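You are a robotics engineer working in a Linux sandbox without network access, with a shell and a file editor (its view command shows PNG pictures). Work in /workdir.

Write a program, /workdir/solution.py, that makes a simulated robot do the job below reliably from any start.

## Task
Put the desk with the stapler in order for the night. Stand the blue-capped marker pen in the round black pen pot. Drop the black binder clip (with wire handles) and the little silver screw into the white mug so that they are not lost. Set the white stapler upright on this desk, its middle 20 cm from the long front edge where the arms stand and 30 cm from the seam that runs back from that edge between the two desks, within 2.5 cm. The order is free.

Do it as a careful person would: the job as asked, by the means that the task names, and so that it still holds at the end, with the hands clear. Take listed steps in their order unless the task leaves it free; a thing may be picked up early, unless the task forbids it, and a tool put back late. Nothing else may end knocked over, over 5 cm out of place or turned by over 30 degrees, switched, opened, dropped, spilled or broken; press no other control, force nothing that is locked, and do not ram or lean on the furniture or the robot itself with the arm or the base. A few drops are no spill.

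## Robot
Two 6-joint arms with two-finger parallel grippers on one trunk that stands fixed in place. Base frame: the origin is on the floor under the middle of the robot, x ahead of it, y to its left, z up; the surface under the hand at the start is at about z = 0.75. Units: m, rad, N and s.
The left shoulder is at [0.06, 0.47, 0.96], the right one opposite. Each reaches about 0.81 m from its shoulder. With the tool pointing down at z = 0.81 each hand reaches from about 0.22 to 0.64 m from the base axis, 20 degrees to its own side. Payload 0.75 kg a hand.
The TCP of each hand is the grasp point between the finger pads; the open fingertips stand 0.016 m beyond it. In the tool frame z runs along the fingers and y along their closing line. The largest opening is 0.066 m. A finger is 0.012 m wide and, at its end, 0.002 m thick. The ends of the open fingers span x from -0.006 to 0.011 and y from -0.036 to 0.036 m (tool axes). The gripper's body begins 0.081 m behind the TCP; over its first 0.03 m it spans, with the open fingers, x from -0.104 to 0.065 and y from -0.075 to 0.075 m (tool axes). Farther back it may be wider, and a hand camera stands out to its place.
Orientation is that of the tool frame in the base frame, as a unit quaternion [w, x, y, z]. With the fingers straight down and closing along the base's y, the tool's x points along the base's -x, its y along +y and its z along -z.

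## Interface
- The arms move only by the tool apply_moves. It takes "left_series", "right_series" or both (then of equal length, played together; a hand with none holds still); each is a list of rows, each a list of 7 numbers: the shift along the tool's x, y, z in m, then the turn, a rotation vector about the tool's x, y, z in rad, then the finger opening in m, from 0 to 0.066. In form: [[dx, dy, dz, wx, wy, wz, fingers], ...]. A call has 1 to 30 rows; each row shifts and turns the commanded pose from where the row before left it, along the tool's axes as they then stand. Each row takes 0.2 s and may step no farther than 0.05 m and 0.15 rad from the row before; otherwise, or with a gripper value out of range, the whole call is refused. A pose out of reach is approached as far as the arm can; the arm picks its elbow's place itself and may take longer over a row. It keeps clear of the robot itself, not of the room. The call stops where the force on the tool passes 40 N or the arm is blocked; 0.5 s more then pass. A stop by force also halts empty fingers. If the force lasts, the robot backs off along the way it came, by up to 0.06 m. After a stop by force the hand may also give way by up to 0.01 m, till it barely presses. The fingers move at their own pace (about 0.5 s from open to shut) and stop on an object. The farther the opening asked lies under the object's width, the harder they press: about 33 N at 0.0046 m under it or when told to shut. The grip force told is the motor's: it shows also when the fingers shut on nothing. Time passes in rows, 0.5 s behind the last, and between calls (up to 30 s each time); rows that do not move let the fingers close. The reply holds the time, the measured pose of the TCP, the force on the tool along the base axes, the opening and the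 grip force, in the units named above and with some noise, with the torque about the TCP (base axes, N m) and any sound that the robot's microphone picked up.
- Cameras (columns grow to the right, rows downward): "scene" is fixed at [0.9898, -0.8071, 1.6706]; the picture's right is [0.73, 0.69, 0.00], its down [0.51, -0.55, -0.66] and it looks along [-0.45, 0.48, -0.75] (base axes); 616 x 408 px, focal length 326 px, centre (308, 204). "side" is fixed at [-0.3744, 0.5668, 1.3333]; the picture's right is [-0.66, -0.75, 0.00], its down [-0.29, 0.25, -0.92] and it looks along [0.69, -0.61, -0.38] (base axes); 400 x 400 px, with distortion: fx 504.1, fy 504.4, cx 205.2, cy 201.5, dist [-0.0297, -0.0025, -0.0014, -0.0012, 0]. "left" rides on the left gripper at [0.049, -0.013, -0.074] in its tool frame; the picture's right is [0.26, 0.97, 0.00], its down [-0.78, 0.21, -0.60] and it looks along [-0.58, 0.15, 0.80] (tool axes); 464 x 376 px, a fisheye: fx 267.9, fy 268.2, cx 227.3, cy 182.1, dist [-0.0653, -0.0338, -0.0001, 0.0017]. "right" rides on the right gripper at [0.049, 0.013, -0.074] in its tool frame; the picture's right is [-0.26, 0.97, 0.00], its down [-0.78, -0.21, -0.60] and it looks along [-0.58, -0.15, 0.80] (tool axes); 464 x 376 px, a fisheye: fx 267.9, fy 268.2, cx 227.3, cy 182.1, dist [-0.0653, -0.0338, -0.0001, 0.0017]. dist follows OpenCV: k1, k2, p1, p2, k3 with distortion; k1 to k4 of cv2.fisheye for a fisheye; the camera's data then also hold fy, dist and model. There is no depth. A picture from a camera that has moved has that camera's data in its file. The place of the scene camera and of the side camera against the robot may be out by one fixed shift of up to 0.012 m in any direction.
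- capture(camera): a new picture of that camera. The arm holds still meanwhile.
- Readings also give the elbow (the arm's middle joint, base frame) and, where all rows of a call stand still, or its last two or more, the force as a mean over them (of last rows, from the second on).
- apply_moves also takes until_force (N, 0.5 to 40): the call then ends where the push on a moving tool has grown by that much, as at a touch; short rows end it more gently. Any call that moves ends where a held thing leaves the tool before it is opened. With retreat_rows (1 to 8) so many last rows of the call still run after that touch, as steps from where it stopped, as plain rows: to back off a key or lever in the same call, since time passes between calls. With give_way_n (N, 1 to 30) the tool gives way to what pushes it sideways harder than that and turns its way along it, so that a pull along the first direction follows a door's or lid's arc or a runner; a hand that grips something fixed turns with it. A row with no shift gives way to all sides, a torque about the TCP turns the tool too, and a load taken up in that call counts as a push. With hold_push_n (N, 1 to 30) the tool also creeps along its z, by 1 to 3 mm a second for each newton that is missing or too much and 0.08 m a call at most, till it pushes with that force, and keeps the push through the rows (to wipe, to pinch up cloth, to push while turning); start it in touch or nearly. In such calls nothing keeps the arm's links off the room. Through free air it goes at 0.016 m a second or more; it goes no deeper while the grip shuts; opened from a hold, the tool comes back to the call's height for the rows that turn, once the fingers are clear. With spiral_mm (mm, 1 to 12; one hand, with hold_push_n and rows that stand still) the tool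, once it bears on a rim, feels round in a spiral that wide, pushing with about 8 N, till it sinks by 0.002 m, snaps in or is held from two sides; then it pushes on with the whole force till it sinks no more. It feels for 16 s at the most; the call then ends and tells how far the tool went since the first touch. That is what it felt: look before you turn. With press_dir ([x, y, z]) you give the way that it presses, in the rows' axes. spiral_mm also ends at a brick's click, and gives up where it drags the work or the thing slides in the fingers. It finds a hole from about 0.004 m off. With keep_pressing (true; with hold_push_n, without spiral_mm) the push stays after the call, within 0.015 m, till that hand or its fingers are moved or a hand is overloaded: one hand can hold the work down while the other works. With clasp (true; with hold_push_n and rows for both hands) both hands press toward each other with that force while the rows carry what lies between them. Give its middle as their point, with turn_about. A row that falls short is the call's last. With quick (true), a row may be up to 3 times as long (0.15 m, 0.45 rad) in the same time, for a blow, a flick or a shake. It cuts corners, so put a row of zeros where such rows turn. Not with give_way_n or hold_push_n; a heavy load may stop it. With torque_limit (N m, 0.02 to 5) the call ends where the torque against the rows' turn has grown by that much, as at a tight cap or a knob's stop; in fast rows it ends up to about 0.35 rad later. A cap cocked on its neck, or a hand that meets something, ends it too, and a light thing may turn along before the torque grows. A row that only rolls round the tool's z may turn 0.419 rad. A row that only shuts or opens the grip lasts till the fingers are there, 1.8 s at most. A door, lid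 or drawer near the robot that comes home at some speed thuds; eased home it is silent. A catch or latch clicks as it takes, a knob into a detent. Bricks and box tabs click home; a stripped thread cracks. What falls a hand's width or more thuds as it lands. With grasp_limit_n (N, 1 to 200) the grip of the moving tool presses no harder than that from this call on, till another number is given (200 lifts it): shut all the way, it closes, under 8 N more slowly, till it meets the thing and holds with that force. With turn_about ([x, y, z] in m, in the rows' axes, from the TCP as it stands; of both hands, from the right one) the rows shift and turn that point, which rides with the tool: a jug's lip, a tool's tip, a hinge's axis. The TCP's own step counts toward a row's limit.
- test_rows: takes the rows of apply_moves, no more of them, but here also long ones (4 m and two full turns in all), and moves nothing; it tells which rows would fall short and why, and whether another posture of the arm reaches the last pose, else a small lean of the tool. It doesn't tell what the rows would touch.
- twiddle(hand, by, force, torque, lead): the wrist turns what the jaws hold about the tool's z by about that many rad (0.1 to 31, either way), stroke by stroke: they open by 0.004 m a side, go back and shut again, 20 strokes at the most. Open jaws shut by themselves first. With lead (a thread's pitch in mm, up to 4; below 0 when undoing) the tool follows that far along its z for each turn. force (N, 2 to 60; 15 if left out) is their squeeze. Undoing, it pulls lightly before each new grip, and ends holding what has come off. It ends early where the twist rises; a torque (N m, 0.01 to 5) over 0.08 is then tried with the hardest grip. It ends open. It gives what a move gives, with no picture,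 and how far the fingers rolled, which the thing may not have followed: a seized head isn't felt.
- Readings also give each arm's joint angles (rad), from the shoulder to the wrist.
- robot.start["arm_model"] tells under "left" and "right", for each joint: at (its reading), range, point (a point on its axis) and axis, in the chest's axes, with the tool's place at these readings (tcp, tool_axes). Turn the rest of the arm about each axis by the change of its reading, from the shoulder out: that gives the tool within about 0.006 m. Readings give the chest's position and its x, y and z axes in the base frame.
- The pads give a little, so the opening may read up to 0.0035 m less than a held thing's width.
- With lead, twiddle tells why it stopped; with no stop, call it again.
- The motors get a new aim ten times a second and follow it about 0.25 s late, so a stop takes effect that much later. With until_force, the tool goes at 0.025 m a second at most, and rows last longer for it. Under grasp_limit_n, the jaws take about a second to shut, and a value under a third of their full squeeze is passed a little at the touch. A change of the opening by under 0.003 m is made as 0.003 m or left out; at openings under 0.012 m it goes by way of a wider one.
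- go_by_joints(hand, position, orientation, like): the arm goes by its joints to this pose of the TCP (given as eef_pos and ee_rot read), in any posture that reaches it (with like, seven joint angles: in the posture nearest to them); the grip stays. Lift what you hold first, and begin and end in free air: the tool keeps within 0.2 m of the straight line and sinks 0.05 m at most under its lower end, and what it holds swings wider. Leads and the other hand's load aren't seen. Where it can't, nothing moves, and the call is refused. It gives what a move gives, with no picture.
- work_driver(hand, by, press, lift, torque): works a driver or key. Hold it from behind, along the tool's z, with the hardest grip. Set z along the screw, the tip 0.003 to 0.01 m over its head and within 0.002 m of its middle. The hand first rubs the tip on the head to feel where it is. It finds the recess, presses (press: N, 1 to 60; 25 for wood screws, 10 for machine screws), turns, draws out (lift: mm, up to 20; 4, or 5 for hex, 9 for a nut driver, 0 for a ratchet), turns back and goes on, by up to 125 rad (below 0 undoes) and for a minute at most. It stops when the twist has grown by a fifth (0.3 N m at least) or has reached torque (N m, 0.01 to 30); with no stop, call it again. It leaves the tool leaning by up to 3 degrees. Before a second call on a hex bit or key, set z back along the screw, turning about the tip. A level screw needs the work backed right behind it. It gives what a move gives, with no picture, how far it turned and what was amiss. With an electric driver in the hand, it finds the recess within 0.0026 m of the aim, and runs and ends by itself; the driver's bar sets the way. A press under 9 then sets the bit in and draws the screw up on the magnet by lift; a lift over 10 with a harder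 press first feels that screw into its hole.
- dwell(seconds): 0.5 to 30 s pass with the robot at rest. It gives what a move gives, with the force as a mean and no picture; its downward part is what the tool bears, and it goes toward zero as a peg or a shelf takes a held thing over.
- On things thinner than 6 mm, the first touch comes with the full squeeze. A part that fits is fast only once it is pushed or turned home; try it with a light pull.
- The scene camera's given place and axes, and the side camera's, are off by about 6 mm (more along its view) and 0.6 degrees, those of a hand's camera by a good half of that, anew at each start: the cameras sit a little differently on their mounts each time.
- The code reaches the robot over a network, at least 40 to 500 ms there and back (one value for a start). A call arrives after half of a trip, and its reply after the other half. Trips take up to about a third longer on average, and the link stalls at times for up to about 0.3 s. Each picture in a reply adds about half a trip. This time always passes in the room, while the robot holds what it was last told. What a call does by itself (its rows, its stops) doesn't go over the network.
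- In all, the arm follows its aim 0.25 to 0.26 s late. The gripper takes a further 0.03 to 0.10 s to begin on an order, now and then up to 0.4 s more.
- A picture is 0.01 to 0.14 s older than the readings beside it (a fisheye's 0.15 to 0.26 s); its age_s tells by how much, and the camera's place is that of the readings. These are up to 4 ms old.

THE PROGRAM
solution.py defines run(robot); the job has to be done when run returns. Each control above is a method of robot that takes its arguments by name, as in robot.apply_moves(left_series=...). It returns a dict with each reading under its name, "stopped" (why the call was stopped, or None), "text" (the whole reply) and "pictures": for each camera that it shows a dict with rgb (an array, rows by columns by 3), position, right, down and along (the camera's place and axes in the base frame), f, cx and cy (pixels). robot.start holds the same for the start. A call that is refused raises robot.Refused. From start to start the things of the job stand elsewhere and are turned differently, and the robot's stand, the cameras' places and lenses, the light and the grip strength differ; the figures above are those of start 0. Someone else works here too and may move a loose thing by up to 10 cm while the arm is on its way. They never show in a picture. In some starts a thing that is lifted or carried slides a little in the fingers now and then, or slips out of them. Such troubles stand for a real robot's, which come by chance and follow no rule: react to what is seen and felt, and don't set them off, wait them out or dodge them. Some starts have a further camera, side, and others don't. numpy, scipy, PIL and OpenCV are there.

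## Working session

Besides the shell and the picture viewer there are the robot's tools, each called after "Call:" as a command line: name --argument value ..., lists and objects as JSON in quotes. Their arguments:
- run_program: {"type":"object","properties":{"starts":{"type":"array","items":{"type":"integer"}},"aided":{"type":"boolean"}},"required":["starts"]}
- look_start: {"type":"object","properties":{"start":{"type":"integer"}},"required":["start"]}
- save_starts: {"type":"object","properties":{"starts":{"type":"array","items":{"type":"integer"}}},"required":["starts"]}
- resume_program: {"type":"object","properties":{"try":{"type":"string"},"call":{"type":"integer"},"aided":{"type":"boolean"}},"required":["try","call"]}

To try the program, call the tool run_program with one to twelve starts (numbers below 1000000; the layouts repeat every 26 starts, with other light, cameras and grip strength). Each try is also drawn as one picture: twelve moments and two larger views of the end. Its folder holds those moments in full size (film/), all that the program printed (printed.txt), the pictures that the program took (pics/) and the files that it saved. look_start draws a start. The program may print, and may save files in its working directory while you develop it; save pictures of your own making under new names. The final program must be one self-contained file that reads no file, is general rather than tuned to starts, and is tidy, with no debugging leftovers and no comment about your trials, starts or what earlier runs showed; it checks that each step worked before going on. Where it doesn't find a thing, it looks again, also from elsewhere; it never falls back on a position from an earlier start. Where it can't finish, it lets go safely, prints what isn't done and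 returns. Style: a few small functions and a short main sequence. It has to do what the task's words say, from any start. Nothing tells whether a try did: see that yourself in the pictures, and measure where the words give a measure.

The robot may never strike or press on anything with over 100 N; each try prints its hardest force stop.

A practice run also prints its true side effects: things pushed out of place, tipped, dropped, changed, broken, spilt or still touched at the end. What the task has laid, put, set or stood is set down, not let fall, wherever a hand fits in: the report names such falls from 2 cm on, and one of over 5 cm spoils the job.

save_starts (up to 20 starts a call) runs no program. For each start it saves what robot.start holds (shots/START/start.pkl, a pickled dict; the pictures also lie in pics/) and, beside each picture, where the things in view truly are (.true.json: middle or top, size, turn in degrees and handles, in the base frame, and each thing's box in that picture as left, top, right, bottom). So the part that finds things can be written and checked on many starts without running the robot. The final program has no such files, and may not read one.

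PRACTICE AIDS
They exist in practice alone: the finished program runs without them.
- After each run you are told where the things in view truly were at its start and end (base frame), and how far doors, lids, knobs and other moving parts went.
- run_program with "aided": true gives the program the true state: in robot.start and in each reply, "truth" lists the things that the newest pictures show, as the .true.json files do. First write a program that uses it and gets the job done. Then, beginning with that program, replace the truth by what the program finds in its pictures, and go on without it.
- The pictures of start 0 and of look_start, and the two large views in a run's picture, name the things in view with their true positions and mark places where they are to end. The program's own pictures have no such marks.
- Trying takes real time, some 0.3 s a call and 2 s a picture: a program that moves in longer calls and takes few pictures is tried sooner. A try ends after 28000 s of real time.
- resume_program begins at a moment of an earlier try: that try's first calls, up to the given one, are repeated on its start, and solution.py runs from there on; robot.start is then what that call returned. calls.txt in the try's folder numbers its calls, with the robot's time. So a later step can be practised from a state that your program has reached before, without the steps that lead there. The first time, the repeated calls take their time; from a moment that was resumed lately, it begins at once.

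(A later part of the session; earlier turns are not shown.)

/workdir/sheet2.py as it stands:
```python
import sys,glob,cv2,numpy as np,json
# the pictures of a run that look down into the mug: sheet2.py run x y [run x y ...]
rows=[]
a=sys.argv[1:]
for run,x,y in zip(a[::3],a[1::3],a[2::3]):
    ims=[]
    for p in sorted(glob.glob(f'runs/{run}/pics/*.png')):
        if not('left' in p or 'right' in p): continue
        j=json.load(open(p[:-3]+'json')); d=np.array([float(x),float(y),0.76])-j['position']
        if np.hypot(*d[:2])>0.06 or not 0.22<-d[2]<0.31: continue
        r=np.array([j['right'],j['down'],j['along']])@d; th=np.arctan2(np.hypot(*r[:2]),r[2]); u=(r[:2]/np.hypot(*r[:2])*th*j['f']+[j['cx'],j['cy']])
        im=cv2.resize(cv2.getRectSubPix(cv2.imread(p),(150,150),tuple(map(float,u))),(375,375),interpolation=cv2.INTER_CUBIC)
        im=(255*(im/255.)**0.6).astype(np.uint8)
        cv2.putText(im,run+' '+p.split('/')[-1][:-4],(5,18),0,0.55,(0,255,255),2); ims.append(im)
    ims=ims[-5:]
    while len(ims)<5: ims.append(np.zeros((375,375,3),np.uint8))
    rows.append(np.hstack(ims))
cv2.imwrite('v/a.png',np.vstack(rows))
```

Call:
run_program --starts '[380,381,382,383,384,385,386,389,390,391,392,393]'

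```text
start 380: the program ran to its end; ended at 467 s after 331 calls; force stops 0; side effects: none; picture: runs/067_start380/film.png
truly, at the start (base frame, m): marker pen middle [0.283, -0.051, 0.759], turned 45.0 degrees; pen pot middle [0.48, -0.257, 0.799], turned -51.0 degrees; furniture screw middle [0.223, 0.201, 0.756], turned -73.0 degrees; mug middle [0.382, 0.258, 0.797], turned -146.0 degrees; binder clip middle [0.461, 0.122, 0.758], turned 104.0 degrees; stapler middle [0.569, 0.056, 0.763], turned -81.0 degrees; front right desk top [0.39, -0.2, 0.75], turned -90.0 degrees; stapler arm middle [0.569, 0.055, 0.792], turned to 0.0 degrees (shut 0.0, open 7.0); staple magazine middle [0.568, 0.058, 0.771], turned to -0.0 degrees (shut 0.0, open 6.0); phone stand cradle middle [0.658, 0.012, 0.787], turned to 0.0 degrees (shut 0.0, open 50.0); phone stand middle [0.654, 0.009, 0.76], turned -81.0 degrees; camera ball head middle [0.643, 0.111, 0.767], turned -90.0 degrees; ball head thumb screw middle [0.646, 0.14, 0.768], turned to 0.0 degrees (shut 0.0, open 180.0)
truly, at the end (base frame, m): marker pen middle [0.483, -0.259, 0.822], turned -34.0 degrees; pen pot middle [0.48, -0.257, 0.799], turned -51.0 degrees; furniture screw middle [0.387, 0.257, 0.761], turned 101.0 degrees; mug middle [0.382, 0.258, 0.797], turned -146.0 degrees; binder clip middle [0.392, 0.268, 0.765], turned 65.0 degrees; stapler middle [0.296, 0.1, 0.763], turned -166.0 degrees; front right desk top [0.39, -0.2, 0.75], turned -90.0 degrees
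truly, parts that move: stapler arm turns from 0 (shut) to 7 (open) degrees: 0 at the start, 0 to 0 on the way, 0 at the end; staple magazine turns from 0 (shut) to 6 (open) degrees: -0 at the start, -0 to -0 on the way, -0 at the end; phone stand cradle turns from 0 (shut) to 50 (open) degrees: 0 at the start, 0 to 0 on the way, 0 at the end; ball head thumb screw turns from 0 (shut) to 180 (open) degrees: 0 at the start, 0 to 0 on the way, 0 at the end; ball head camera plate turns from 0 (shut) to 120 (open) degrees: -0 at the start, -0 to -0 on the way, -0 at the end; clamp jaw slides from 0 (shut) to 32 (open) mm: -0 at the start, -0 to -0 on the way, -0 at the end

start 381: the program ran to its end; ended at 637 s after 402 calls; force stops 0; side effects: none; picture: runs/067_start381/film.png
truly, at the start (base frame, m): marker pen middle [0.312, -0.193, 0.759], turned 6.0 degrees; pen pot middle [0.541, -0.066, 0.799], turned -58.0 degrees; furniture screw middle [0.315, 0.342, 0.756], turned -169.0 degrees; mug middle [0.47, 0.375, 0.797], turned 145.0 degrees; binder clip middle [0.387, 0.031, 0.758], turned -116.0 degrees; stapler middle [0.618, 0.22, 0.763], turned -81.0 degrees; front right desk top [0.44, -0.15, 0.75], turned -90.0 degrees; stapler arm middle [0.618, 0.219, 0.792], turned to 0.0 degrees (shut 0.0, open 7.0); ball head thumb screw middle [0.696, 0.189, 0.768], turned to 0.0 degrees (shut 0.0, open 180.0); camera ball head middle [0.694, 0.161, 0.767], turned -90.0 degrees
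truly, at the end (base frame, m): marker pen middle [0.55, -0.065, 0.822], turned 76.0 degrees; pen pot middle [0.541, -0.066, 0.799], turned -58.0 degrees; furniture screw middle [0.506, 0.353, 0.763], turned -11.0 degrees; mug middle [0.47, 0.375, 0.797], turned 145.0 degrees; binder clip middle [0.484, 0.365, 0.765], turned -61.0 degrees; stapler middle [0.346, 0.149, 0.763], turned -165.0 degrees; front right desk top [0.44, -0.15, 0.75], turned -90.0 degrees
truly, parts that move: stapler arm turns from 0 (shut) to 7 (open) degrees: 0 at the start, 0 to 0 on the way, 0 at the end; ball head thumb screw turns from 0 (shut) to 180 (open) degrees: 0 at the start, 0 to 0 on the way, 0 at the end; staple magazine turns from 0 (shut) to 6 (open) degrees: -0 at the start, -0 to -0 on the way, -0 at the end; phone stand cradle turns from 0 (shut) to 50 (open) degrees: 0 at the start, 0 to 0 on the way, 0 at the end; ball head camera plate turns from 0 (shut) to 120 (open) degrees: -0 at the start, -0 to -0 on the way, -0 at the end; clamp jaw slides from 0 (shut) to 32 (open) mm: -0 at the start, -0 to -0 on the way, -0 at the end
the right arm was stopped: stopped in row 4 (right hand): the held thing left the tool; the commanded pose is now the measured one

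start 382: the program ran to its end; ended at 509 s after 332 calls; force stops 0; side effects: none; picture: runs/067_start382/film.png
truly, at the start (base frame, m): marker pen middle [0.254, -0.048, 0.759], turned 102.0 degrees; pen pot middle [0.389, -0.122, 0.799], turned 154.0 degrees; furniture screw middle [0.364, 0.423, 0.756], turned 165.0 degrees; mug middle [0.467, 0.457, 0.797], turned 154.0 degrees; binder clip middle [0.416, 0.16, 0.758], turned 126.0 degrees; stapler middle [0.57, 0.272, 0.763], turned -81.0 degrees; front right desk top [0.39, -0.1, 0.75], turned -90.0 degrees; stapler arm middle [0.57, 0.271, 0.792], turned to 0.0 degrees (shut 0.0, open 7.0)
truly, at the end (base frame, m): marker pen middle [0.391, -0.121, 0.822], turned -16.0 degrees; pen pot middle [0.389, -0.122, 0.799], turned 154.0 degrees; mug middle [0.526, 0.416, 0.797], turned 152.0 degrees; binder clip middle [0.538, 0.405, 0.765], turned 162.0 degrees; stapler middle [0.299, 0.2, 0.763], turned -105.0 degrees; front right desk top [0.39, -0.1, 0.75], turned -90.0 degrees; stapler arm middle [0.299, 0.198, 0.792], turned to 0.0 degrees (shut 0.0, open 7.0)
truly, parts that move: stapler arm turns from 0 (shut) to 7 (open) degrees: 0 at the start, 0 to 0 on the way, 0 at the end; staple magazine turns from 0 (shut) to 6 (open) degrees: -0 at the start, -0 to -0 on the way, -0 at the end; ball head thumb screw turns from 0 (shut) to 180 (open) degrees: 0 at the start, 0 to 0 on the way, 0 at the end; phone stand cradle turns from 0 (shut) to 50 (open) degrees: 0 at the start, 0 to 0 on the way, 0 at the end; ball head camera plate turns from 0 (shut) to 120 (open) degrees: -0 at the start, -0 to -0 on the way, -0 at the end; clamp jaw slides from 0 (shut) to 32 (open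) mm: -0 at the start, -0 to -0 on the way, -0 at the end

start 383: the program ran to its end; ended at 515 s after 336 calls; force stops 0; side effects: none; picture: runs/067_start383/film.png
truly, at the start (base frame, m): marker pen middle [0.277, -0.043, 0.759], turned 59.0 degrees; pen pot middle [0.579, -0.029, 0.799], turned -25.0 degrees; furniture screw middle [0.246, 0.437, 0.756], turned -33.0 degrees; mug middle [0.395, 0.429, 0.797], turned -108.0 degrees; binder clip middle [0.385, 0.138, 0.758], turned 27.0 degrees; stapler middle [0.622, 0.191, 0.763], turned -81.0 degrees; front right desk top [0.44, -0.1, 0.75], turned -90.0 degrees; stapler arm middle [0.622, 0.19, 0.792], turned to 0.0 degrees (shut 0.0, open 7.0); staple magazine middle [0.621, 0.193, 0.771], turned to -0.0 degrees (shut 0.0, open 6.0)
truly, at the end (base frame, m): marker pen middle [0.585, -0.035, 0.822], turned -31.0 degrees; pen pot middle [0.579, -0.029, 0.799], turned -25.0 degrees; furniture screw middle [0.396, 0.452, 0.761], turned 94.0 degrees; mug middle [0.395, 0.429, 0.797], turned -108.0 degrees; binder clip middle [0.404, 0.431, 0.782], turned 48.0 degrees; stapler middle [0.345, 0.2, 0.763], turned -149.0 degrees; front right desk top [0.44, -0.1, 0.75], turned -90.0 degrees; stapler arm middle [0.344, 0.199, 0.792], turned to 0.0 degrees (shut 0.0, open 7.0)
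truly, parts that move: stapler arm turns from 0 (shut) to 7 (open) degrees: 0 at the start, 0 to 0 on the way, 0 at the end; staple magazine turns from 0 (shut) to 6 (open) degrees: -0 at the start, -0 to -0 on the way, -0 at the end; ball head thumb screw turns from 0 (shut) to 180 (open) degrees: 0 at the start, 0 to 0 on the way, 0 at the end; phone stand cradle turns from 0 (shut) to 50 (open) degrees: 0 at the start, 0 to 0 on the way, 0 at the end; ball head camera plate turns from 0 (shut) to 120 (open) degrees: -0 at the start, -0 to -0 on the way, 0 at the end; clamp jaw slides from 0 (shut) to 32 (open) mm: -0 at the start, -0 to -0 on the way, -0 at the end

start 384: the program ran to its end; ended at 405 s after 323 calls; force stops 0; side effects: none; picture: runs/067_start384/film.png
truly, at the start (base frame, m): marker pen middle [0.276, -0.123, 0.759], turned 144.0 degrees; pen pot middle [0.411, -0.238, 0.799], turned 29.0 degrees; furniture screw middle [0.283, 0.378, 0.756], turned 116.0 degrees; mug middle [0.433, 0.333, 0.797], turned 50.0 degrees; binder clip middle [0.428, 0.016, 0.758], turned -78.0 degrees; stapler middle [0.568, 0.093, 0.763], turned -81.0 degrees; front right desk top [0.39, -0.2, 0.75], turned -90.0 degrees; stapler arm middle [0.568, 0.092, 0.792], turned to 0.0 degrees (shut 0.0, open 7.0); staple magazine middle [0.567, 0.095, 0.771], turned to -0.0 degrees (shut 0.0, open 6.0)
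truly, at the end (base frame, m): marker pen middle [0.416, -0.236, 0.822], turned -44.0 degrees; pen pot middle [0.411, -0.238, 0.799], turned 29.0 degrees; furniture screw middle [0.433, 0.324, 0.762], turned 118.0 degrees; mug middle [0.433, 0.333, 0.797], turned 50.0 degrees; binder clip middle [0.415, 0.325, 0.765], turned -15.0 degrees; stapler middle [0.297, 0.096, 0.763], turned -150.0 degrees; front right desk top [0.39, -0.2, 0.75], turned -90.0 degrees
truly, parts that move: stapler arm turns from 0 (shut) to 7 (open) degrees: 0 at the start, 0 to 0 on the way, 0 at the end; staple magazine turns from 0 (shut) to 6 (open) degrees: -0 at the start, -0 to -0 on the way, -0 at the end; ball head thumb screw turns from 0 (shut) to 180 (open) degrees: 0 at the start, 0 to 0 on the way, 0 at the end; ball head camera plate turns from 0 (shut) to 120 (open) degrees: -0 at the start, -0 to -0 on the way, -0 at the end; phone stand cradle turns from 0 (shut) to 50 (open) degrees: 0 at the start, 0 to 0 on the way, 0 at the end; clamp jaw slides from 0 (shut) to 32 (open) mm: -0 at the start, -0 to -0 on the way, -0 at the end

start 385: the program ran to its end; ended at 490 s after 329 calls; force stops 0; side effects: none; picture: runs/067_start385/film.png
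truly, at the start (base frame, m): marker pen middle [0.264, -0.078, 0.759], turned 144.0 degrees; pen pot middle [0.508, 0.023, 0.799], turned -8.0 degrees; furniture screw middle [0.301, 0.302, 0.756], turned -158.0 degrees; mug middle [0.533, 0.421, 0.797], turned -166.0 degrees; binder clip middle [0.333, 0.13, 0.758], turned -163.0 degrees; stapler middle [0.619, 0.226, 0.763], turned -81.0 degrees; front right desk top [0.44, -0.1, 0.75], turned -90.0 degrees
truly, at the end (base frame, m): marker pen middle [0.508, 0.024, 0.822], turned 32.0 degrees; pen pot middle [0.508, 0.023, 0.799], turned -8.0 degrees; furniture screw middle [0.529, 0.417, 0.761], turned -34.0 degrees; mug middle [0.533, 0.421, 0.797], turned -166.0 degrees; binder clip middle [0.551, 0.419, 0.765], turned 170.0 degrees; stapler middle [0.356, 0.198, 0.763], turned -165.0 degrees; front right desk top [0.44, -0.1, 0.75], turned -90.0 degrees; stapler arm middle [0.354, 0.198, 0.792], turned to -0.0 degrees (shut 0.0, open 7.0)
truly, parts that move: stapler arm turns from 0 (shut) to 7 (open) degrees: 0 at the start, 0 to 0 on the way, -0 at the end; staple magazine turns from 0 (shut) to 6 (open) degrees: -0 at the start, -0 to -0 on the way, -0 at the end; ball head thumb screw turns from 0 (shut) to 180 (open) degrees: 0 at the start, 0 to 0 on the way, 0 at the end; phone stand cradle turns from 0 (shut) to 50 (open) degrees: 0 at the start, 0 to 0 on the way, 0 at the end; ball head camera plate turns from 0 (shut) to 120 (open) degrees: -0 at the start, -0 to -0 on the way, -0 at the end; clamp jaw slides from 0 (shut) to 32 (open) mm: -0 at the start, -0 to -0 on the way, -0 at the end

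start 386: the program ran to its end; ended at 627 s after 412 calls; force stops 0; side effects: none; picture: runs/067_start386/film.png
truly, at the start (base frame, m): marker pen middle [0.308, -0.19, 0.759], turned 159.0 degrees; pen pot middle [0.597, -0.125, 0.799], turned 77.0 degrees; furniture screw middle [0.282, 0.209, 0.756], turned -148.0 degrees; mug middle [0.515, 0.178, 0.797], turned 19.0 degrees; binder clip middle [0.389, 0.06, 0.758], turned -30.0 degrees; stapler middle [0.636, 0.126, 0.763], turned -81.0 degrees; front right desk top [0.44, -0.15, 0.75], turned -90.0 degrees; stapler arm middle [0.636, 0.124, 0.792], turned to 0.0 degrees (shut 0.0, open 7.0)
truly, at the end (base frame, m): marker pen middle [0.601, -0.123, 0.822], turned -6.0 degrees; pen pot middle [0.597, -0.125, 0.799], turned 77.0 degrees; furniture screw middle [0.482, 0.15, 0.761], turned 179.0 degrees; mug middle [0.512, 0.177, 0.797], turned 19.0 degrees; binder clip middle [0.502, 0.173, 0.765], turned -131.0 degrees; stapler middle [0.351, 0.146, 0.763], turned -89.0 degrees; front right desk top [0.44, -0.15, 0.75], turned -90.0 degrees
truly, parts that move: stapler arm turns from 0 (shut) to 7 (open) degrees: 0 at the start, 0 to 0 on the way, 0 at the end; staple magazine turns from 0 (shut) to 6 (open) degrees: -0 at the start, -0 to -0 on the way, -0 at the end; ball head thumb screw turns from 0 (shut) to 180 (open) degrees: 0 at the start, 0 to 0 on the way, 0 at the end; phone stand cradle turns from 0 (shut) to 50 (open) degrees: 0 at the start, 0 to 0 on the way, 0 at the end; ball head camera plate turns from 0 (shut) to 120 (open) degrees: -0 at the start, -0 to -0 on the way, 0 at the end; clamp jaw slides from 0 (shut) to 32 (open) mm: -0 at the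 start, -0 to -0 on the way, -0 at the end
the fingers came down on something

start 389: the program ran to its end; ended at 445 s after 344 calls; force stops 0; side effects: none; picture: runs/067_start389/film.png
truly, at the start (base frame, m): marker pen middle [0.344, 0.043, 0.759], turned 61.0 degrees; pen pot middle [0.459, -0.073, 0.799], turned -94.0 degrees; furniture screw middle [0.443, 0.338, 0.756], turned 28.0 degrees; mug middle [0.596, 0.332, 0.797], turned -35.0 degrees; binder clip middle [0.463, 0.04, 0.758], turned 46.0 degrees; stapler middle [0.674, 0.14, 0.763], turned -81.0 degrees; front right desk top [0.49, -0.1, 0.75], turned -90.0 degrees
truly, at the end (base frame, m): marker pen middle [0.463, -0.077, 0.822], turned -30.0 degrees; pen pot middle [0.459, -0.073, 0.799], turned -94.0 degrees; furniture screw middle [0.578, 0.324, 0.761], turned 81.0 degrees; mug middle [0.596, 0.332, 0.797], turned -35.0 degrees; binder clip middle [0.579, 0.357, 0.782], turned 2.0 degrees; stapler middle [0.403, 0.202, 0.763], turned -151.0 degrees; front right desk top [0.49, -0.1, 0.75], turned -90.0 degrees
truly, parts that move: stapler arm turns from 0 (shut) to 7 (open) degrees: 0 at the start, 0 to 0 on the way, 0 at the end; staple magazine turns from 0 (shut) to 6 (open) degrees: -0 at the start, -0 to -0 on the way, -0 at the end; ball head thumb screw turns from 0 (shut) to 180 (open) degrees: 0 at the start, 0 to 0 on the way, 0 at the end; ball head camera plate turns from 0 (shut) to 120 (open) degrees: -0 at the start, -0 to -0 on the way, -0 at the end; phone stand cradle turns from 0 (shut) to 50 (open) degrees: 0 at the start, 0 to 0 on the way, 0 at the end; clamp jaw slides from 0 (shut) to 32 (open) mm: -0 at the start, -0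 to -0 on the way, -0 at the end

start 390: the program ran to its end; ended at 886 s after 509 calls; force stops 0; side effects: none; picture: runs/067_start390/film.png
truly, at the start (base frame, m): marker pen middle [0.349, -0.049, 0.759], turned -33.0 degrees; pen pot middle [0.38, -0.264, 0.799], turned -50.0 degrees; furniture screw middle [0.312, 0.106, 0.756], turned -69.0 degrees; mug middle [0.344, 0.243, 0.797], turned 99.0 degrees; binder clip middle [0.451, -0.094, 0.758], turned 171.0 degrees; stapler middle [0.586, 0.076, 0.763], turned -80.0 degrees; front right desk top [0.39, -0.2, 0.75], turned -90.0 degrees; stapler arm middle [0.586, 0.074, 0.792], turned to 0.0 degrees (shut 0.0, open 7.0); staple magazine middle [0.586, 0.077, 0.771], turned to -0.0 degrees (shut 0.0, open 6.0); camera ball head middle [0.643, 0.111, 0.767], turned -90.0 degrees; ball head thumb screw middle [0.646, 0.14, 0.768], turned to 0.0 degrees (shut 0.0, open 180.0); phone stand cradle middle [0.658, 0.012, 0.787], turned to 0.0 degrees (shut 0.0, open 50.0); ball head camera plate middle [0.667, 0.092, 0.767], turned to -0.0 degrees (shut 0.0, open 120.0); phone stand middle [0.654, 0.009, 0.76], turned -81.0 degrees
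truly, at the end (base frame, m): marker pen middle [0.383, -0.261, 0.822], turned -73.0 degrees; pen pot middle [0.38, -0.264, 0.799], turned -50.0 degrees; furniture screw middle [0.362, 0.248, 0.761], turned 35.0 degrees; mug middle [0.344, 0.243, 0.797], turned 99.0 degrees; binder clip middle [0.348, 0.222, 0.782], turned -70.0 degrees; stapler middle [0.297, 0.101, 0.763], turned 166.0 degrees; front right desk top [0.39, -0.2, 0.75], turned -90.0 degrees
truly, parts that move: stapler arm turns from 0 (shut) to 7 (open) degrees: 0 at the start, 0 to 0 on the way, 0 at the end; staple magazine turns from 0 (shut) to 6 (open) degrees: -0 at the start, -0 to -0 on the way, -0 at the end; ball head thumb screw turns from 0 (shut) to 180 (open) degrees: 0 at the start, 0 to 0 on the way, 0 at the end; phone stand cradle turns from 0 (shut) to 50 (open) degrees: 0 at the start, 0 to 0 on the way, 0 at the end; ball head camera plate turns from 0 (shut) to 120 (open) degrees: -0 at the start, -0 to 0.4 on the way, 0 at the end; clamp jaw slides from 0 (shut) to 32 (open) mm: -0 at the start, -0 to -0 on the way, -0 at the end
the clip is not where it was
the stapler is not where it was
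the fingers came down on something

start 391: the program ran to its end; ended at 504 s after 332 calls; force stops 0; side effects: none; picture: runs/067_start391/film.png
truly, at the start (base frame, m): marker pen middle [0.261, -0.16, 0.759], turned -126.0 degrees; pen pot middle [0.479, -0.148, 0.799], turned 90.0 degrees; furniture screw middle [0.404, 0.201, 0.756], turned -28.0 degrees; mug middle [0.576, 0.278, 0.797], turned -12.0 degrees; binder clip middle [0.462, 0.131, 0.758], turned -125.0 degrees; stapler middle [0.617, 0.092, 0.763], turned -81.0 degrees; front right desk top [0.44, -0.15, 0.75], turned -90.0 degrees; stapler arm middle [0.617, 0.091, 0.792], turned to 0.0 degrees (shut 0.0, open 7.0); staple magazine middle [0.616, 0.094, 0.771], turned to -0.0 degrees (shut 0.0, open 6.0)
truly, at the end (base frame, m): marker pen middle [0.485, -0.148, 0.822], turned 68.0 degrees; pen pot middle [0.479, -0.148, 0.799], turned 90.0 degrees; furniture screw middle [0.572, 0.299, 0.761], turned 124.0 degrees; mug middle [0.576, 0.278, 0.797], turned -12.0 degrees; binder clip middle [0.562, 0.279, 0.765], turned -73.0 degrees; stapler middle [0.353, 0.15, 0.763], turned -165.0 degrees; front right desk top [0.44, -0.15, 0.75], turned -90.0 degrees
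truly, parts that move: stapler arm turns from 0 (shut) to 7 (open) degrees: 0 at the start, 0 to 0 on the way, 0 at the end; staple magazine turns from 0 (shut) to 6 (open) degrees: -0 at the start, -0 to -0 on the way, -0 at the end; ball head thumb screw turns from 0 (shut) to 180 (open) degrees: 0 at the start, 0 to 0 on the way, 0 at the end; phone stand cradle turns from 0 (shut) to 50 (open) degrees: 0 at the start, 0 to 0 on the way, 0 at the end; ball head camera plate turns from 0 (shut) to 120 (open) degrees: -0 at the start, -0 to -0 on the way, -0 at the end; clamp jaw slides from 0 (shut) to 32 (open) mm: -0 at the start, -0 to -0 on the way, -0 at the end

start 392: the program ran to its end; ended at 430 s after 335 calls; force stops 0; side effects: none; picture: runs/067_start392/film.png
truly, at the start (base frame, m): marker pen middle [0.288, -0.008, 0.759], turned 173.0 degrees; pen pot middle [0.471, -0.045, 0.799], turned -115.0 degrees; furniture screw middle [0.34, 0.217, 0.756], turned 18.0 degrees; mug middle [0.475, 0.374, 0.797], turned 43.0 degrees; binder clip middle [0.604, 0.079, 0.758], turned -160.0 degrees; stapler middle [0.667, 0.193, 0.763], turned -81.0 degrees; front right desk top [0.49, -0.15, 0.75], turned -90.0 degrees; stapler arm middle [0.667, 0.192, 0.792], turned to 0.0 degrees (shut 0.0, open 7.0)
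truly, at the end (base frame, m): marker pen middle [0.47, -0.04, 0.822], turned 12.0 degrees; pen pot middle [0.471, -0.045, 0.799], turned -115.0 degrees; mug middle [0.475, 0.374, 0.797], turned 43.0 degrees; binder clip middle [0.464, 0.36, 0.775], turned -176.0 degrees; stapler middle [0.404, 0.151, 0.763], turned -136.0 degrees; front right desk top [0.49, -0.15, 0.75], turned -90.0 degrees
truly, parts that move: stapler arm turns from 0 (shut) to 7 (open) degrees: 0 at the start, 0 to 0 on the way, 0 at the end; staple magazine turns from 0 (shut) to 6 (open) degrees: -0 at the start, -0 to -0 on the way, -0 at the end; ball head thumb screw turns from 0 (shut) to 180 (open) degrees: 0 at the start, 0 to 0 on the way, 0 at the end; ball head camera plate turns from 0 (shut) to 120 (open) degrees: -0 at the start, -0 to -0 on the way, -0 at the end; phone stand cradle turns from 0 (shut) to 50 (open) degrees: 0 at the start, 0 to 0 on the way, 0 at the end; clamp jaw slides from 0 (shut) to 32 (open) mm: -0 at the start, -0 to -0 on the way, -0 at the end

start 393: the program ran to its end; ended at 421 s after 328 calls; force stops 0; side effects: none; picture: runs/067_start393/film.png
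truly, at the start (base frame, m): marker pen middle [0.362, 0.058, 0.759], turned 169.0 degrees; pen pot middle [0.447, -0.107, 0.799], turned 172.0 degrees; furniture screw middle [0.32, 0.268, 0.756], turned 13.0 degrees; mug middle [0.403, 0.406, 0.797], turned -76.0 degrees; binder clip middle [0.489, 0.039, 0.758], turned -130.0 degrees; stapler middle [0.621, 0.207, 0.763], turned -81.0 degrees; front right desk top [0.44, -0.1, 0.75], turned -90.0 degrees; stapler arm middle [0.621, 0.206, 0.792], turned to 0.0 degrees (shut 0.0, open 7.0); camera ball head middle [0.694, 0.211, 0.767], turned -90.0 degrees; ball head thumb screw middle [0.696, 0.239, 0.768], turned to 0.0 degrees (shut 0.0, open 180.0)
truly, at the end (base frame, m): marker pen middle [0.449, -0.112, 0.822], turned -77.0 degrees; pen pot middle [0.447, -0.107, 0.799], turned 172.0 degrees; furniture screw middle [0.409, 0.446, 0.761], turned -135.0 degrees; mug middle [0.404, 0.406, 0.797], turned -76.0 degrees; binder clip middle [0.405, 0.427, 0.765], turned -101.0 degrees; stapler middle [0.347, 0.198, 0.763], turned -150.0 degrees; front right desk top [0.44, -0.1, 0.75], turned -90.0 degrees; stapler arm middle [0.345, 0.198, 0.792], turned to 0.0 degrees (shut 0.0, open 7.0)
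truly, parts that move: stapler arm turns from 0 (shut) to 7 (open) degrees: 0 at the start, 0 to 0 on the way, 0 at the end; ball head thumb screw turns from 0 (shut) to 180 (open) degrees: 0 at the start, 0 to 0 on the way, 0 at the end; staple magazine turns from 0 (shut) to 6 (open) degrees: -0 at the start, -0 to -0 on the way, -0 at the end; phone stand cradle turns from 0 (shut) to 50 (open) degrees: 0 at the start, 0 to 0 on the way, 0 at the end; ball head camera plate turns from 0 (shut) to 120 (open) degrees: -0 at the start, -0 to -0 on the way, -0 at the end; clamp jaw slides from 0 (shut) to 32 (open) mm: -0 at the start, -0 to -0 on the way, -0 at the end
```

```bash
cd /workdir && python sheet2.py 067_start382 0.543 0.407 067_start392 0.461 0.361
```

```text
(no output)
```

View /workdir/v/a.png

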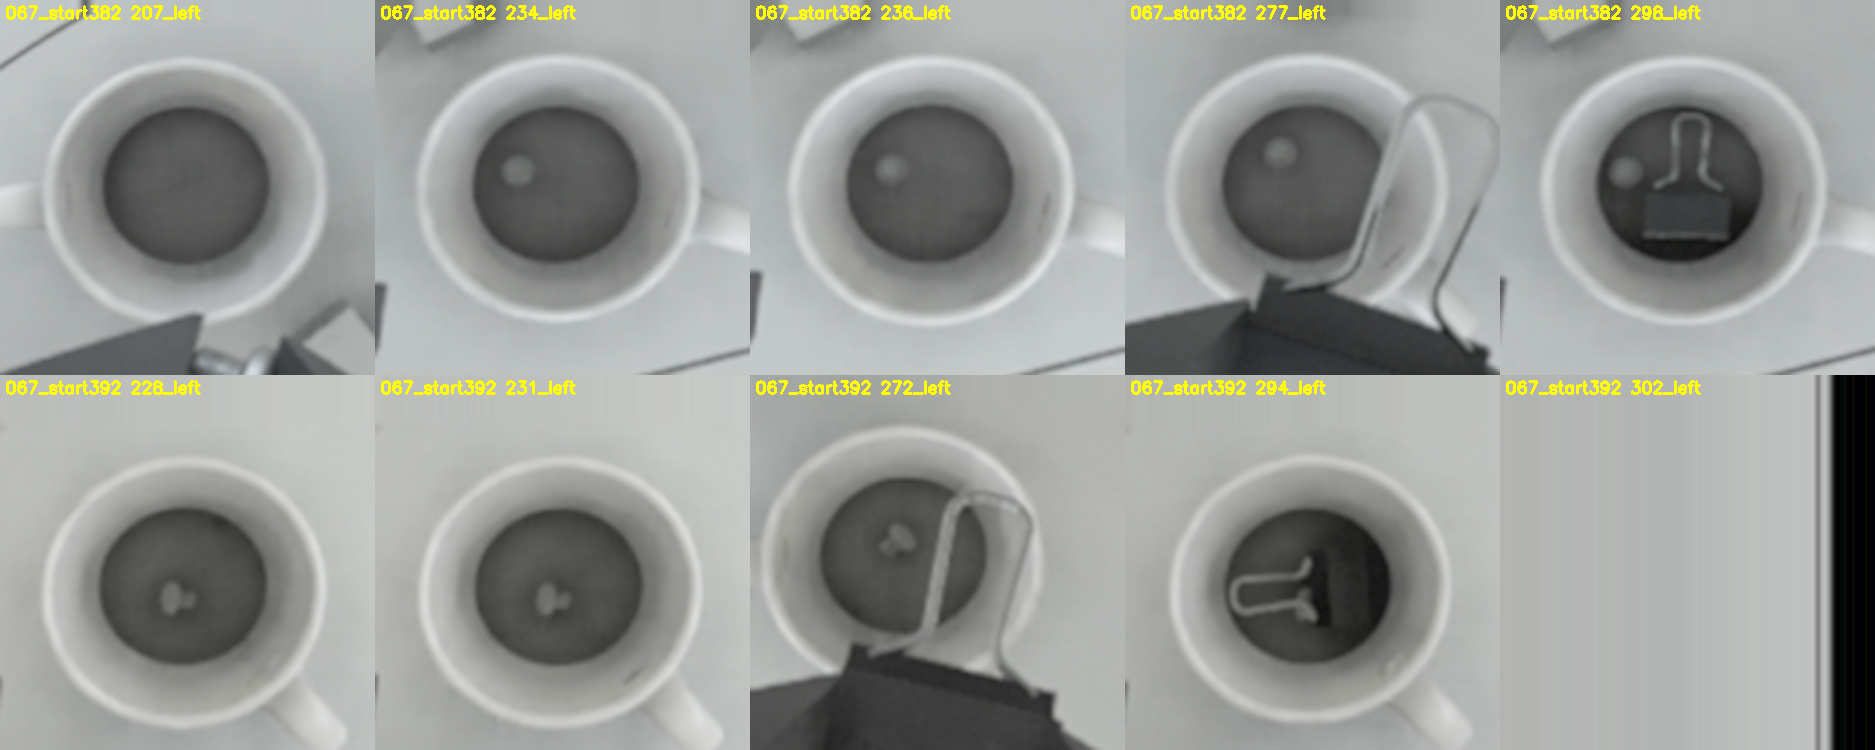

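View /workdir/runs/067_start381/film.png

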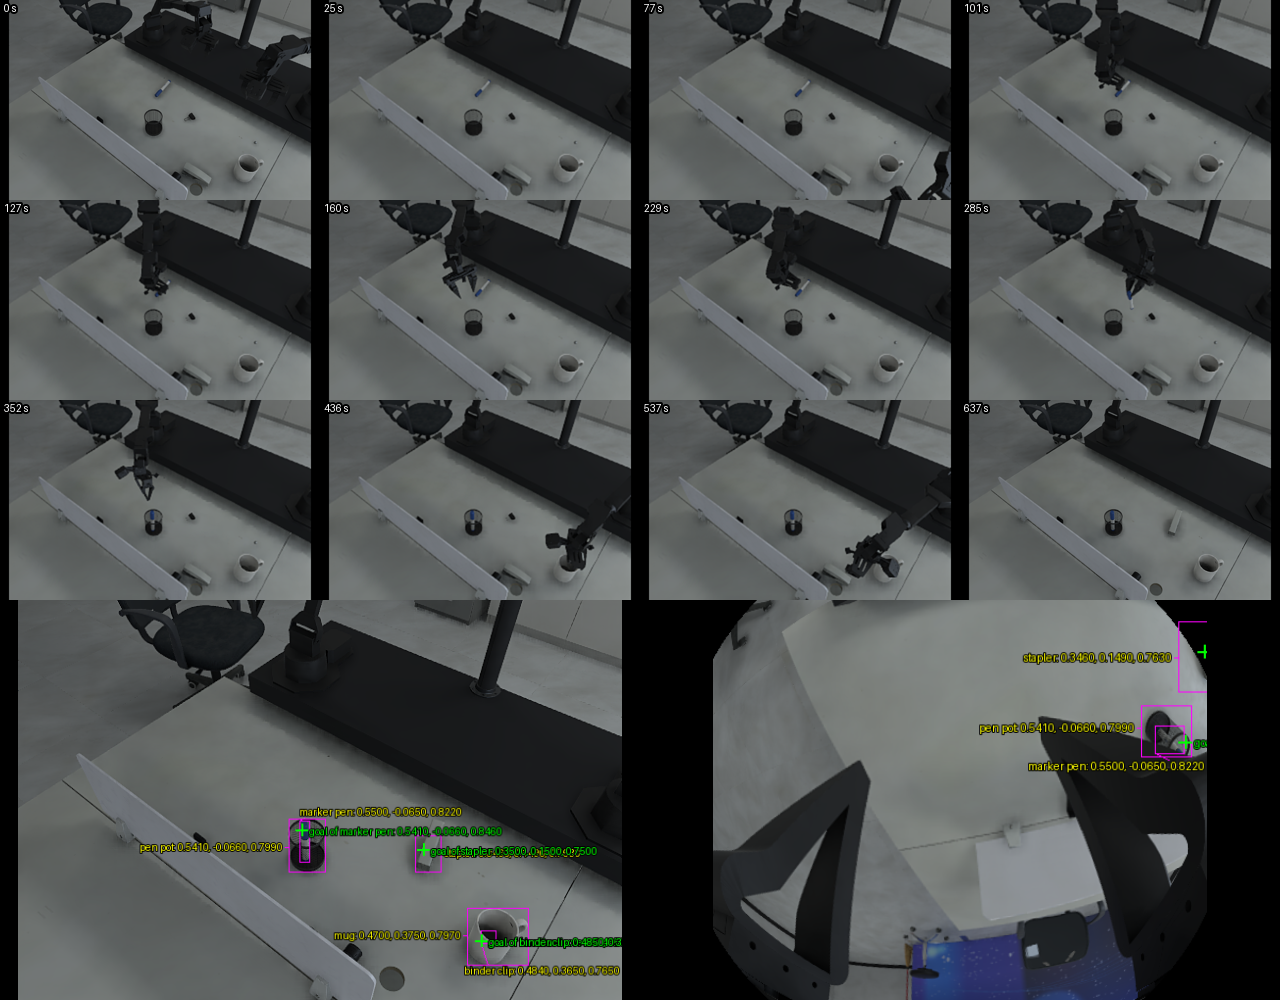

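Call:
run_program --starts '[394,395,396,397,398,399,400]'

```text
start 394: the program ran to its end; ended at 479 s after 331 calls; force stops 0; side effects: none; picture: runs/068_start394/film.png
truly, at the start (base frame, m): marker pen middle [0.271, 0.101, 0.759], turned -8.0 degrees; pen pot middle [0.595, -0.024, 0.799], turned -159.0 degrees; furniture screw middle [0.251, 0.397, 0.756], turned -142.0 degrees; mug middle [0.498, 0.441, 0.797], turned -31.0 degrees; binder clip middle [0.458, 0.016, 0.758], turned 149.0 degrees; stapler middle [0.623, 0.17, 0.763], turned -81.0 degrees; front right desk top [0.44, -0.1, 0.75], turned -90.0 degrees; stapler arm middle [0.623, 0.169, 0.792], turned to 0.0 degrees (shut 0.0, open 7.0)
truly, at the end (base frame, m): marker pen middle [0.598, -0.027, 0.822], turned -25.0 degrees; pen pot middle [0.595, -0.024, 0.799], turned -159.0 degrees; furniture screw middle [0.495, 0.434, 0.761], turned 57.0 degrees; mug middle [0.498, 0.441, 0.797], turned -31.0 degrees; binder clip middle [0.483, 0.444, 0.765], turned 151.0 degrees; stapler middle [0.349, 0.2, 0.763], turned -135.0 degrees; front right desk top [0.44, -0.1, 0.75], turned -90.0 degrees; stapler arm middle [0.348, 0.199, 0.792], turned to 0.0 degrees (shut 0.0, open 7.0)
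truly, parts that move: stapler arm turns from 0 (shut) to 7 (open) degrees: 0 at the start, 0 to 0 on the way, 0 at the end; staple magazine turns from 0 (shut) to 6 (open) degrees: -0 at the start, -0 to -0 on the way, -0 at the end; ball head thumb screw turns from 0 (shut) to 180 (open) degrees: 0 at the start, 0 to 0 on the way, 0 at the end; phone stand cradle turns from 0 (shut) to 50 (open) degrees: 0 at the start, 0 to 0 on the way, 0 at the end; ball head camera plate turns from 0 (shut) to 120 (open) degrees: -0 at the start, -0 to -0 on the way, -0 at the end; clamp jaw slides from 0 (shut) to 32 (open) mm: -0 at the start, -0 to -0 on the way, -0 at the end

start 395: the program ran to its end; ended at 459 s after 331 calls; force stops 0; side effects: none; picture: runs/068_start395/film.png
truly, at the start (base frame, m): marker pen middle [0.243, -0.104, 0.759], turned -44.0 degrees; pen pot middle [0.563, -0.176, 0.799], turned 20.0 degrees; furniture screw middle [0.377, 0.168, 0.756], turned -53.0 degrees; mug middle [0.567, 0.409, 0.797], turned 80.0 degrees; binder clip middle [0.405, 0.043, 0.758], turned -37.0 degrees; stapler middle [0.62, 0.098, 0.763], turned -81.0 degrees; front right desk top [0.44, -0.15, 0.75], turned -90.0 degrees; stapler arm middle [0.62, 0.097, 0.792], turned to 0.0 degrees (shut 0.0, open 7.0); staple magazine middle [0.619, 0.1, 0.771], turned to -0.0 degrees (shut 0.0, open 6.0); phone stand cradle middle [0.708, 0.062, 0.787], turned to 0.0 degrees (shut 0.0, open 50.0)
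truly, at the end (base frame, m): marker pen middle [0.57, -0.179, 0.822], turned 40.0 degrees; pen pot middle [0.563, -0.176, 0.799], turned 20.0 degrees; mug middle [0.567, 0.409, 0.797], turned 80.0 degrees; binder clip middle [0.563, 0.395, 0.765], turned 3.0 degrees; stapler middle [0.35, 0.15, 0.763], turned -151.0 degrees; front right desk top [0.44, -0.15, 0.75], turned -90.0 degrees
truly, parts that move: stapler arm turns from 0 (shut) to 7 (open) degrees: 0 at the start, 0 to 0 on the way, 0 at the end; staple magazine turns from 0 (shut) to 6 (open) degrees: -0 at the start, -0 to -0 on the way, -0 at the end; phone stand cradle turns from 0 (shut) to 50 (open) degrees: 0 at the start, 0 to 0 on the way, 0 at the end; ball head thumb screw turns from 0 (shut) to 180 (open) degrees: 0 at the start, 0 to 0 on the way, 0 at the end; ball head camera plate turns from 0 (shut) to 120 (open) degrees: -0 at the start, -0 to -0 on the way, -0 at the end; clamp jaw slides from 0 (shut) to 32 (open) mm: -0 at the start, -0 to -0 on the way, -0 at the end

start 396: the program ran to its end; ended at 870 s after 526 calls; force stops 0; side effects: none; picture: runs/068_start396/film.png
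truly, at the start (base frame, m): marker pen middle [0.276, -0.1, 0.759], turned -10.0 degrees; pen pot middle [0.446, -0.231, 0.799], turned -78.0 degrees; furniture screw middle [0.196, 0.377, 0.756], turned -132.0 degrees; mug middle [0.442, 0.328, 0.797], turned 119.0 degrees; binder clip middle [0.395, 0.094, 0.758], turned 155.0 degrees; stapler middle [0.572, 0.135, 0.763], turned -81.0 degrees; front right desk top [0.39, -0.15, 0.75], turned -90.0 degrees; stapler arm middle [0.572, 0.134, 0.792], turned to 0.0 degrees (shut 0.0, open 7.0); phone stand cradle middle [0.658, 0.062, 0.787], turned to 0.0 degrees (shut 0.0, open 50.0); phone stand middle [0.654, 0.059, 0.76], turned -81.0 degrees; camera ball head middle [0.644, 0.161, 0.767], turned -90.0 degrees
truly, at the end (base frame, m): marker pen middle [0.445, -0.227, 0.822], turned -25.0 degrees; pen pot middle [0.446, -0.231, 0.799], turned -78.0 degrees; furniture screw middle [0.174, 0.368, 0.754], turned 0.0 degrees; mug middle [0.442, 0.328, 0.797], turned 119.0 degrees; binder clip middle [0.45, 0.307, 0.765], turned 177.0 degrees; stapler middle [0.298, 0.151, 0.763], turned -150.0 degrees; front right desk top [0.39, -0.15, 0.75], turned -90.0 degrees
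truly, parts that move: stapler arm turns from 0 (shut) to 7 (open) degrees: 0 at the start, 0 to 0 on the way, 0 at the end; phone stand cradle turns from 0 (shut) to 50 (open) degrees: 0 at the start, 0 to 0 on the way, 0 at the end; ball head thumb screw turns from 0 (shut) to 180 (open) degrees: 0 at the start, 0 to 0 on the way, 0 at the end; ball head camera plate turns from 0 (shut) to 120 (open) degrees: -0 at the start, -0 to -0 on the way, -0 at the end; clamp jaw slides from 0 (shut) to 32 (open) mm: -0 at the start, -0 to -0 on the way, -0 at the end; staple magazine turns from 0 (shut) to 6 (open) degrees: -0 at the start, -0 to -0 on the way, -0 at the end
the left arm was stopped: stopped in row 3 (left hand): the held thing left the tool; the commanded pose is now the measured one
the screw is not where it was
the screw was not found
the screw was not found
Not done: the screw was not seen in its place.

start 397: the program ran to its end; ended at 430 s after 333 calls; force stops 0; side effects: none; picture: runs/068_start397/film.png
truly, at the start (base frame, m): marker pen middle [0.34, -0.039, 0.759], turned -101.0 degrees; pen pot middle [0.607, -0.022, 0.799], turned 107.0 degrees; furniture screw middle [0.237, 0.395, 0.756], turned 32.0 degrees; mug middle [0.378, 0.379, 0.797], turned 11.0 degrees; binder clip middle [0.463, 0.176, 0.758], turned -157.0 degrees; stapler middle [0.617, 0.193, 0.763], turned -81.0 degrees; front right desk top [0.44, -0.1, 0.75], turned -90.0 degrees; stapler arm middle [0.617, 0.192, 0.792], turned to 0.0 degrees (shut 0.0, open 7.0)
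truly, at the end (base frame, m): marker pen middle [0.609, -0.023, 0.822], turned 36.0 degrees; pen pot middle [0.607, -0.022, 0.799], turned 107.0 degrees; mug middle [0.378, 0.379, 0.797], turned 11.0 degrees; binder clip middle [0.363, 0.373, 0.765], turned -140.0 degrees; stapler middle [0.35, 0.201, 0.763], turned -151.0 degrees; front right desk top [0.44, -0.1, 0.75], turned -90.0 degrees; stapler arm middle [0.349, 0.2, 0.792], turned to 0.0 degrees (shut 0.0, open 7.0)
truly, parts that move: stapler arm turns from 0 (shut) to 7 (open) degrees: 0 at the start, 0 to 0 on the way, 0 at the end; staple magazine turns from 0 (shut) to 6 (open) degrees: -0 at the start, -0 to -0 on the way, -0 at the end; ball head thumb screw turns from 0 (shut) to 180 (open) degrees: 0 at the start, 0 to 0 on the way, 0 at the end; phone stand cradle turns from 0 (shut) to 50 (open) degrees: 0 at the start, 0 to 0 on the way, 0 at the end; ball head camera plate turns from 0 (shut) to 120 (open) degrees: -0 at the start, -0 to -0 on the way, -0 at the end; clamp jaw slides from 0 (shut) to 32 (open) mm: -0 at the start, -0 to -0 on the way, -0 at the end

start 398: the program ran to its end; ended at 621 s after 392 calls; force stops 0; side effects: none; picture: runs/068_start398/film.png
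truly, at the start (base frame, m): marker pen middle [0.354, -0.006, 0.759], turned -15.0 degrees; pen pot middle [0.48, -0.154, 0.799], turned 59.0 degrees; furniture screw middle [0.279, 0.17, 0.756], turned -12.0 degrees; mug middle [0.395, 0.284, 0.797], turned -84.0 degrees; binder clip middle [0.557, 0.075, 0.758], turned -161.0 degrees; stapler middle [0.636, 0.126, 0.763], turned -81.0 degrees; front right desk top [0.44, -0.15, 0.75], turned -90.0 degrees; stapler arm middle [0.636, 0.124, 0.792], turned to 0.0 degrees (shut 0.0, open 7.0); staple magazine middle [0.636, 0.127, 0.771], turned to -0.0 degrees (shut 0.0, open 6.0); phone stand cradle middle [0.708, 0.062, 0.787], turned to 0.0 degrees (shut 0.0, open 50.0)
truly, at the end (base frame, m): marker pen middle [0.479, -0.153, 0.822], turned 38.0 degrees; pen pot middle [0.48, -0.154, 0.799], turned 59.0 degrees; furniture screw middle [0.377, 0.294, 0.761], turned -173.0 degrees; mug middle [0.395, 0.284, 0.797], turned -84.0 degrees; binder clip middle [0.394, 0.301, 0.765], turned -158.0 degrees; stapler middle [0.35, 0.148, 0.763], turned 150.0 degrees; front right desk top [0.44, -0.15, 0.75], turned -90.0 degrees
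truly, parts that move: stapler arm turns from 0 (shut) to 7 (open) degrees: 0 at the start, 0 to 0 on the way, 0 at the end; staple magazine turns from 0 (shut) to 6 (open) degrees: -0 at the start, -0 to -0 on the way, -0 at the end; phone stand cradle turns from 0 (shut) to 50 (open) degrees: 0 at the start, 0 to 0 on the way, 0 at the end; ball head thumb screw turns from 0 (shut) to 180 (open) degrees: 0 at the start, 0 to 0 on the way, 0 at the end; ball head camera plate turns from 0 (shut) to 120 (open) degrees: -0 at the start, -0 to 0.2 on the way, 0 at the end; clamp jaw slides from 0 (shut) to 32 (open) mm: -0 at the start, -0 to -0 on the way, -0 at the end
the stapler is not where it was

start 399: the program ran to its end; ended at 496 s after 350 calls; force stops 0; side effects: none; picture: runs/068_start399/film.png
truly, at the start (base frame, m): marker pen middle [0.36, -0.138, 0.759], turned -86.0 degrees; pen pot middle [0.557, -0.024, 0.799], turned -68.0 degrees; furniture screw middle [0.404, 0.309, 0.756], turned 62.0 degrees; mug middle [0.543, 0.41, 0.797], turned 163.0 degrees; binder clip middle [0.46, -0.02, 0.758], turned 95.0 degrees; stapler middle [0.672, 0.11, 0.763], turned -81.0 degrees; front right desk top [0.49, -0.15, 0.75], turned -90.0 degrees
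truly, at the end (base frame, m): marker pen middle [0.561, -0.022, 0.822], turned -126.0 degrees; pen pot middle [0.557, -0.024, 0.799], turned -68.0 degrees; furniture screw middle [0.613, 0.385, 0.762], turned 159.0 degrees; mug middle [0.619, 0.379, 0.797], turned 165.0 degrees; binder clip middle [0.634, 0.372, 0.765], turned 125.0 degrees; stapler middle [0.404, 0.15, 0.763], turned -151.0 degrees; front right desk top [0.49, -0.15, 0.75], turned -90.0 degrees
truly, parts that move: stapler arm turns from 0 (shut) to 7 (open) degrees: 0 at the start, 0 to 0 on the way, 0 at the end; staple magazine turns from 0 (shut) to 6 (open) degrees: -0 at the start, -0 to -0 on the way, -0 at the end; ball head thumb screw turns from 0 (shut) to 180 (open) degrees: 0 at the start, 0 to 0 on the way, 0 at the end; ball head camera plate turns from 0 (shut) to 120 (open) degrees: -0 at the start, -0 to -0 on the way, -0 at the end; phone stand cradle turns from 0 (shut) to 50 (open) degrees: 0 at the start, 0 to 0 on the way, 0 at the end; clamp jaw slides from 0 (shut) to 32 (open) mm: -0 at the start, -0 to -0 on the way, -0 at the end

start 400: the program ran to its end; ended at 407 s after 331 calls; force stops 0; side effects: none; picture: runs/068_start400/film.png
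truly, at the start (base frame, m): marker pen middle [0.244, 0.085, 0.759], turned 109.0 degrees; pen pot middle [0.355, -0.097, 0.799], turned -71.0 degrees; furniture screw middle [0.355, 0.335, 0.756], turned -66.0 degrees; mug middle [0.451, 0.238, 0.797], turned 171.0 degrees; binder clip middle [0.554, 0.082, 0.758], turned 103.0 degrees; stapler middle [0.57, 0.238, 0.763], turned -81.0 degrees; front right desk top [0.39, -0.15, 0.75], turned -90.0 degrees; phone stand cradle middle [0.658, 0.062, 0.787], turned to 0.0 degrees (shut 0.0, open 50.0); stapler arm middle [0.57, 0.237, 0.792], turned to 0.0 degrees (shut 0.0, open 7.0); staple magazine middle [0.569, 0.24, 0.771], turned to -0.0 degrees (shut 0.0, open 6.0); phone stand middle [0.654, 0.059, 0.76], turned -81.0 degrees; camera ball head middle [0.643, 0.161, 0.767], turned -90.0 degrees
truly, at the end (base frame, m): marker pen middle [0.356, -0.097, 0.822], turned -78.0 degrees; pen pot middle [0.355, -0.097, 0.799], turned -71.0 degrees; mug middle [0.451, 0.238, 0.797], turned 171.0 degrees; binder clip middle [0.467, 0.245, 0.782], turned 109.0 degrees; stapler middle [0.297, 0.151, 0.763], turned 166.0 degrees; front right desk top [0.39, -0.15, 0.75], turned -90.0 degrees
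truly, parts that move: phone stand cradle turns from 0 (shut) to 50 (open) degrees: 0 at the start, 0 to 0 on the way, 0 at the end; stapler arm turns from 0 (shut) to 7 (open) degrees: 0 at the start, 0 to 0 on the way, 0 at the end; staple magazine turns from 0 (shut) to 6 (open) degrees: -0 at the start, -0 to -0 on the way, -0 at the end; ball head thumb screw turns from 0 (shut) to 180 (open) degrees: 0 at the start, 0 to 0 on the way, 0 at the end; ball head camera plate turns from 0 (shut) to 120 (open) degrees: -0 at the start, -0 to -0 on the way, -0 at the end; clamp jaw slides from 0 (shut) to 32 (open) mm: -0 at the start, -0 to -0 on the way, -0 at the end
```

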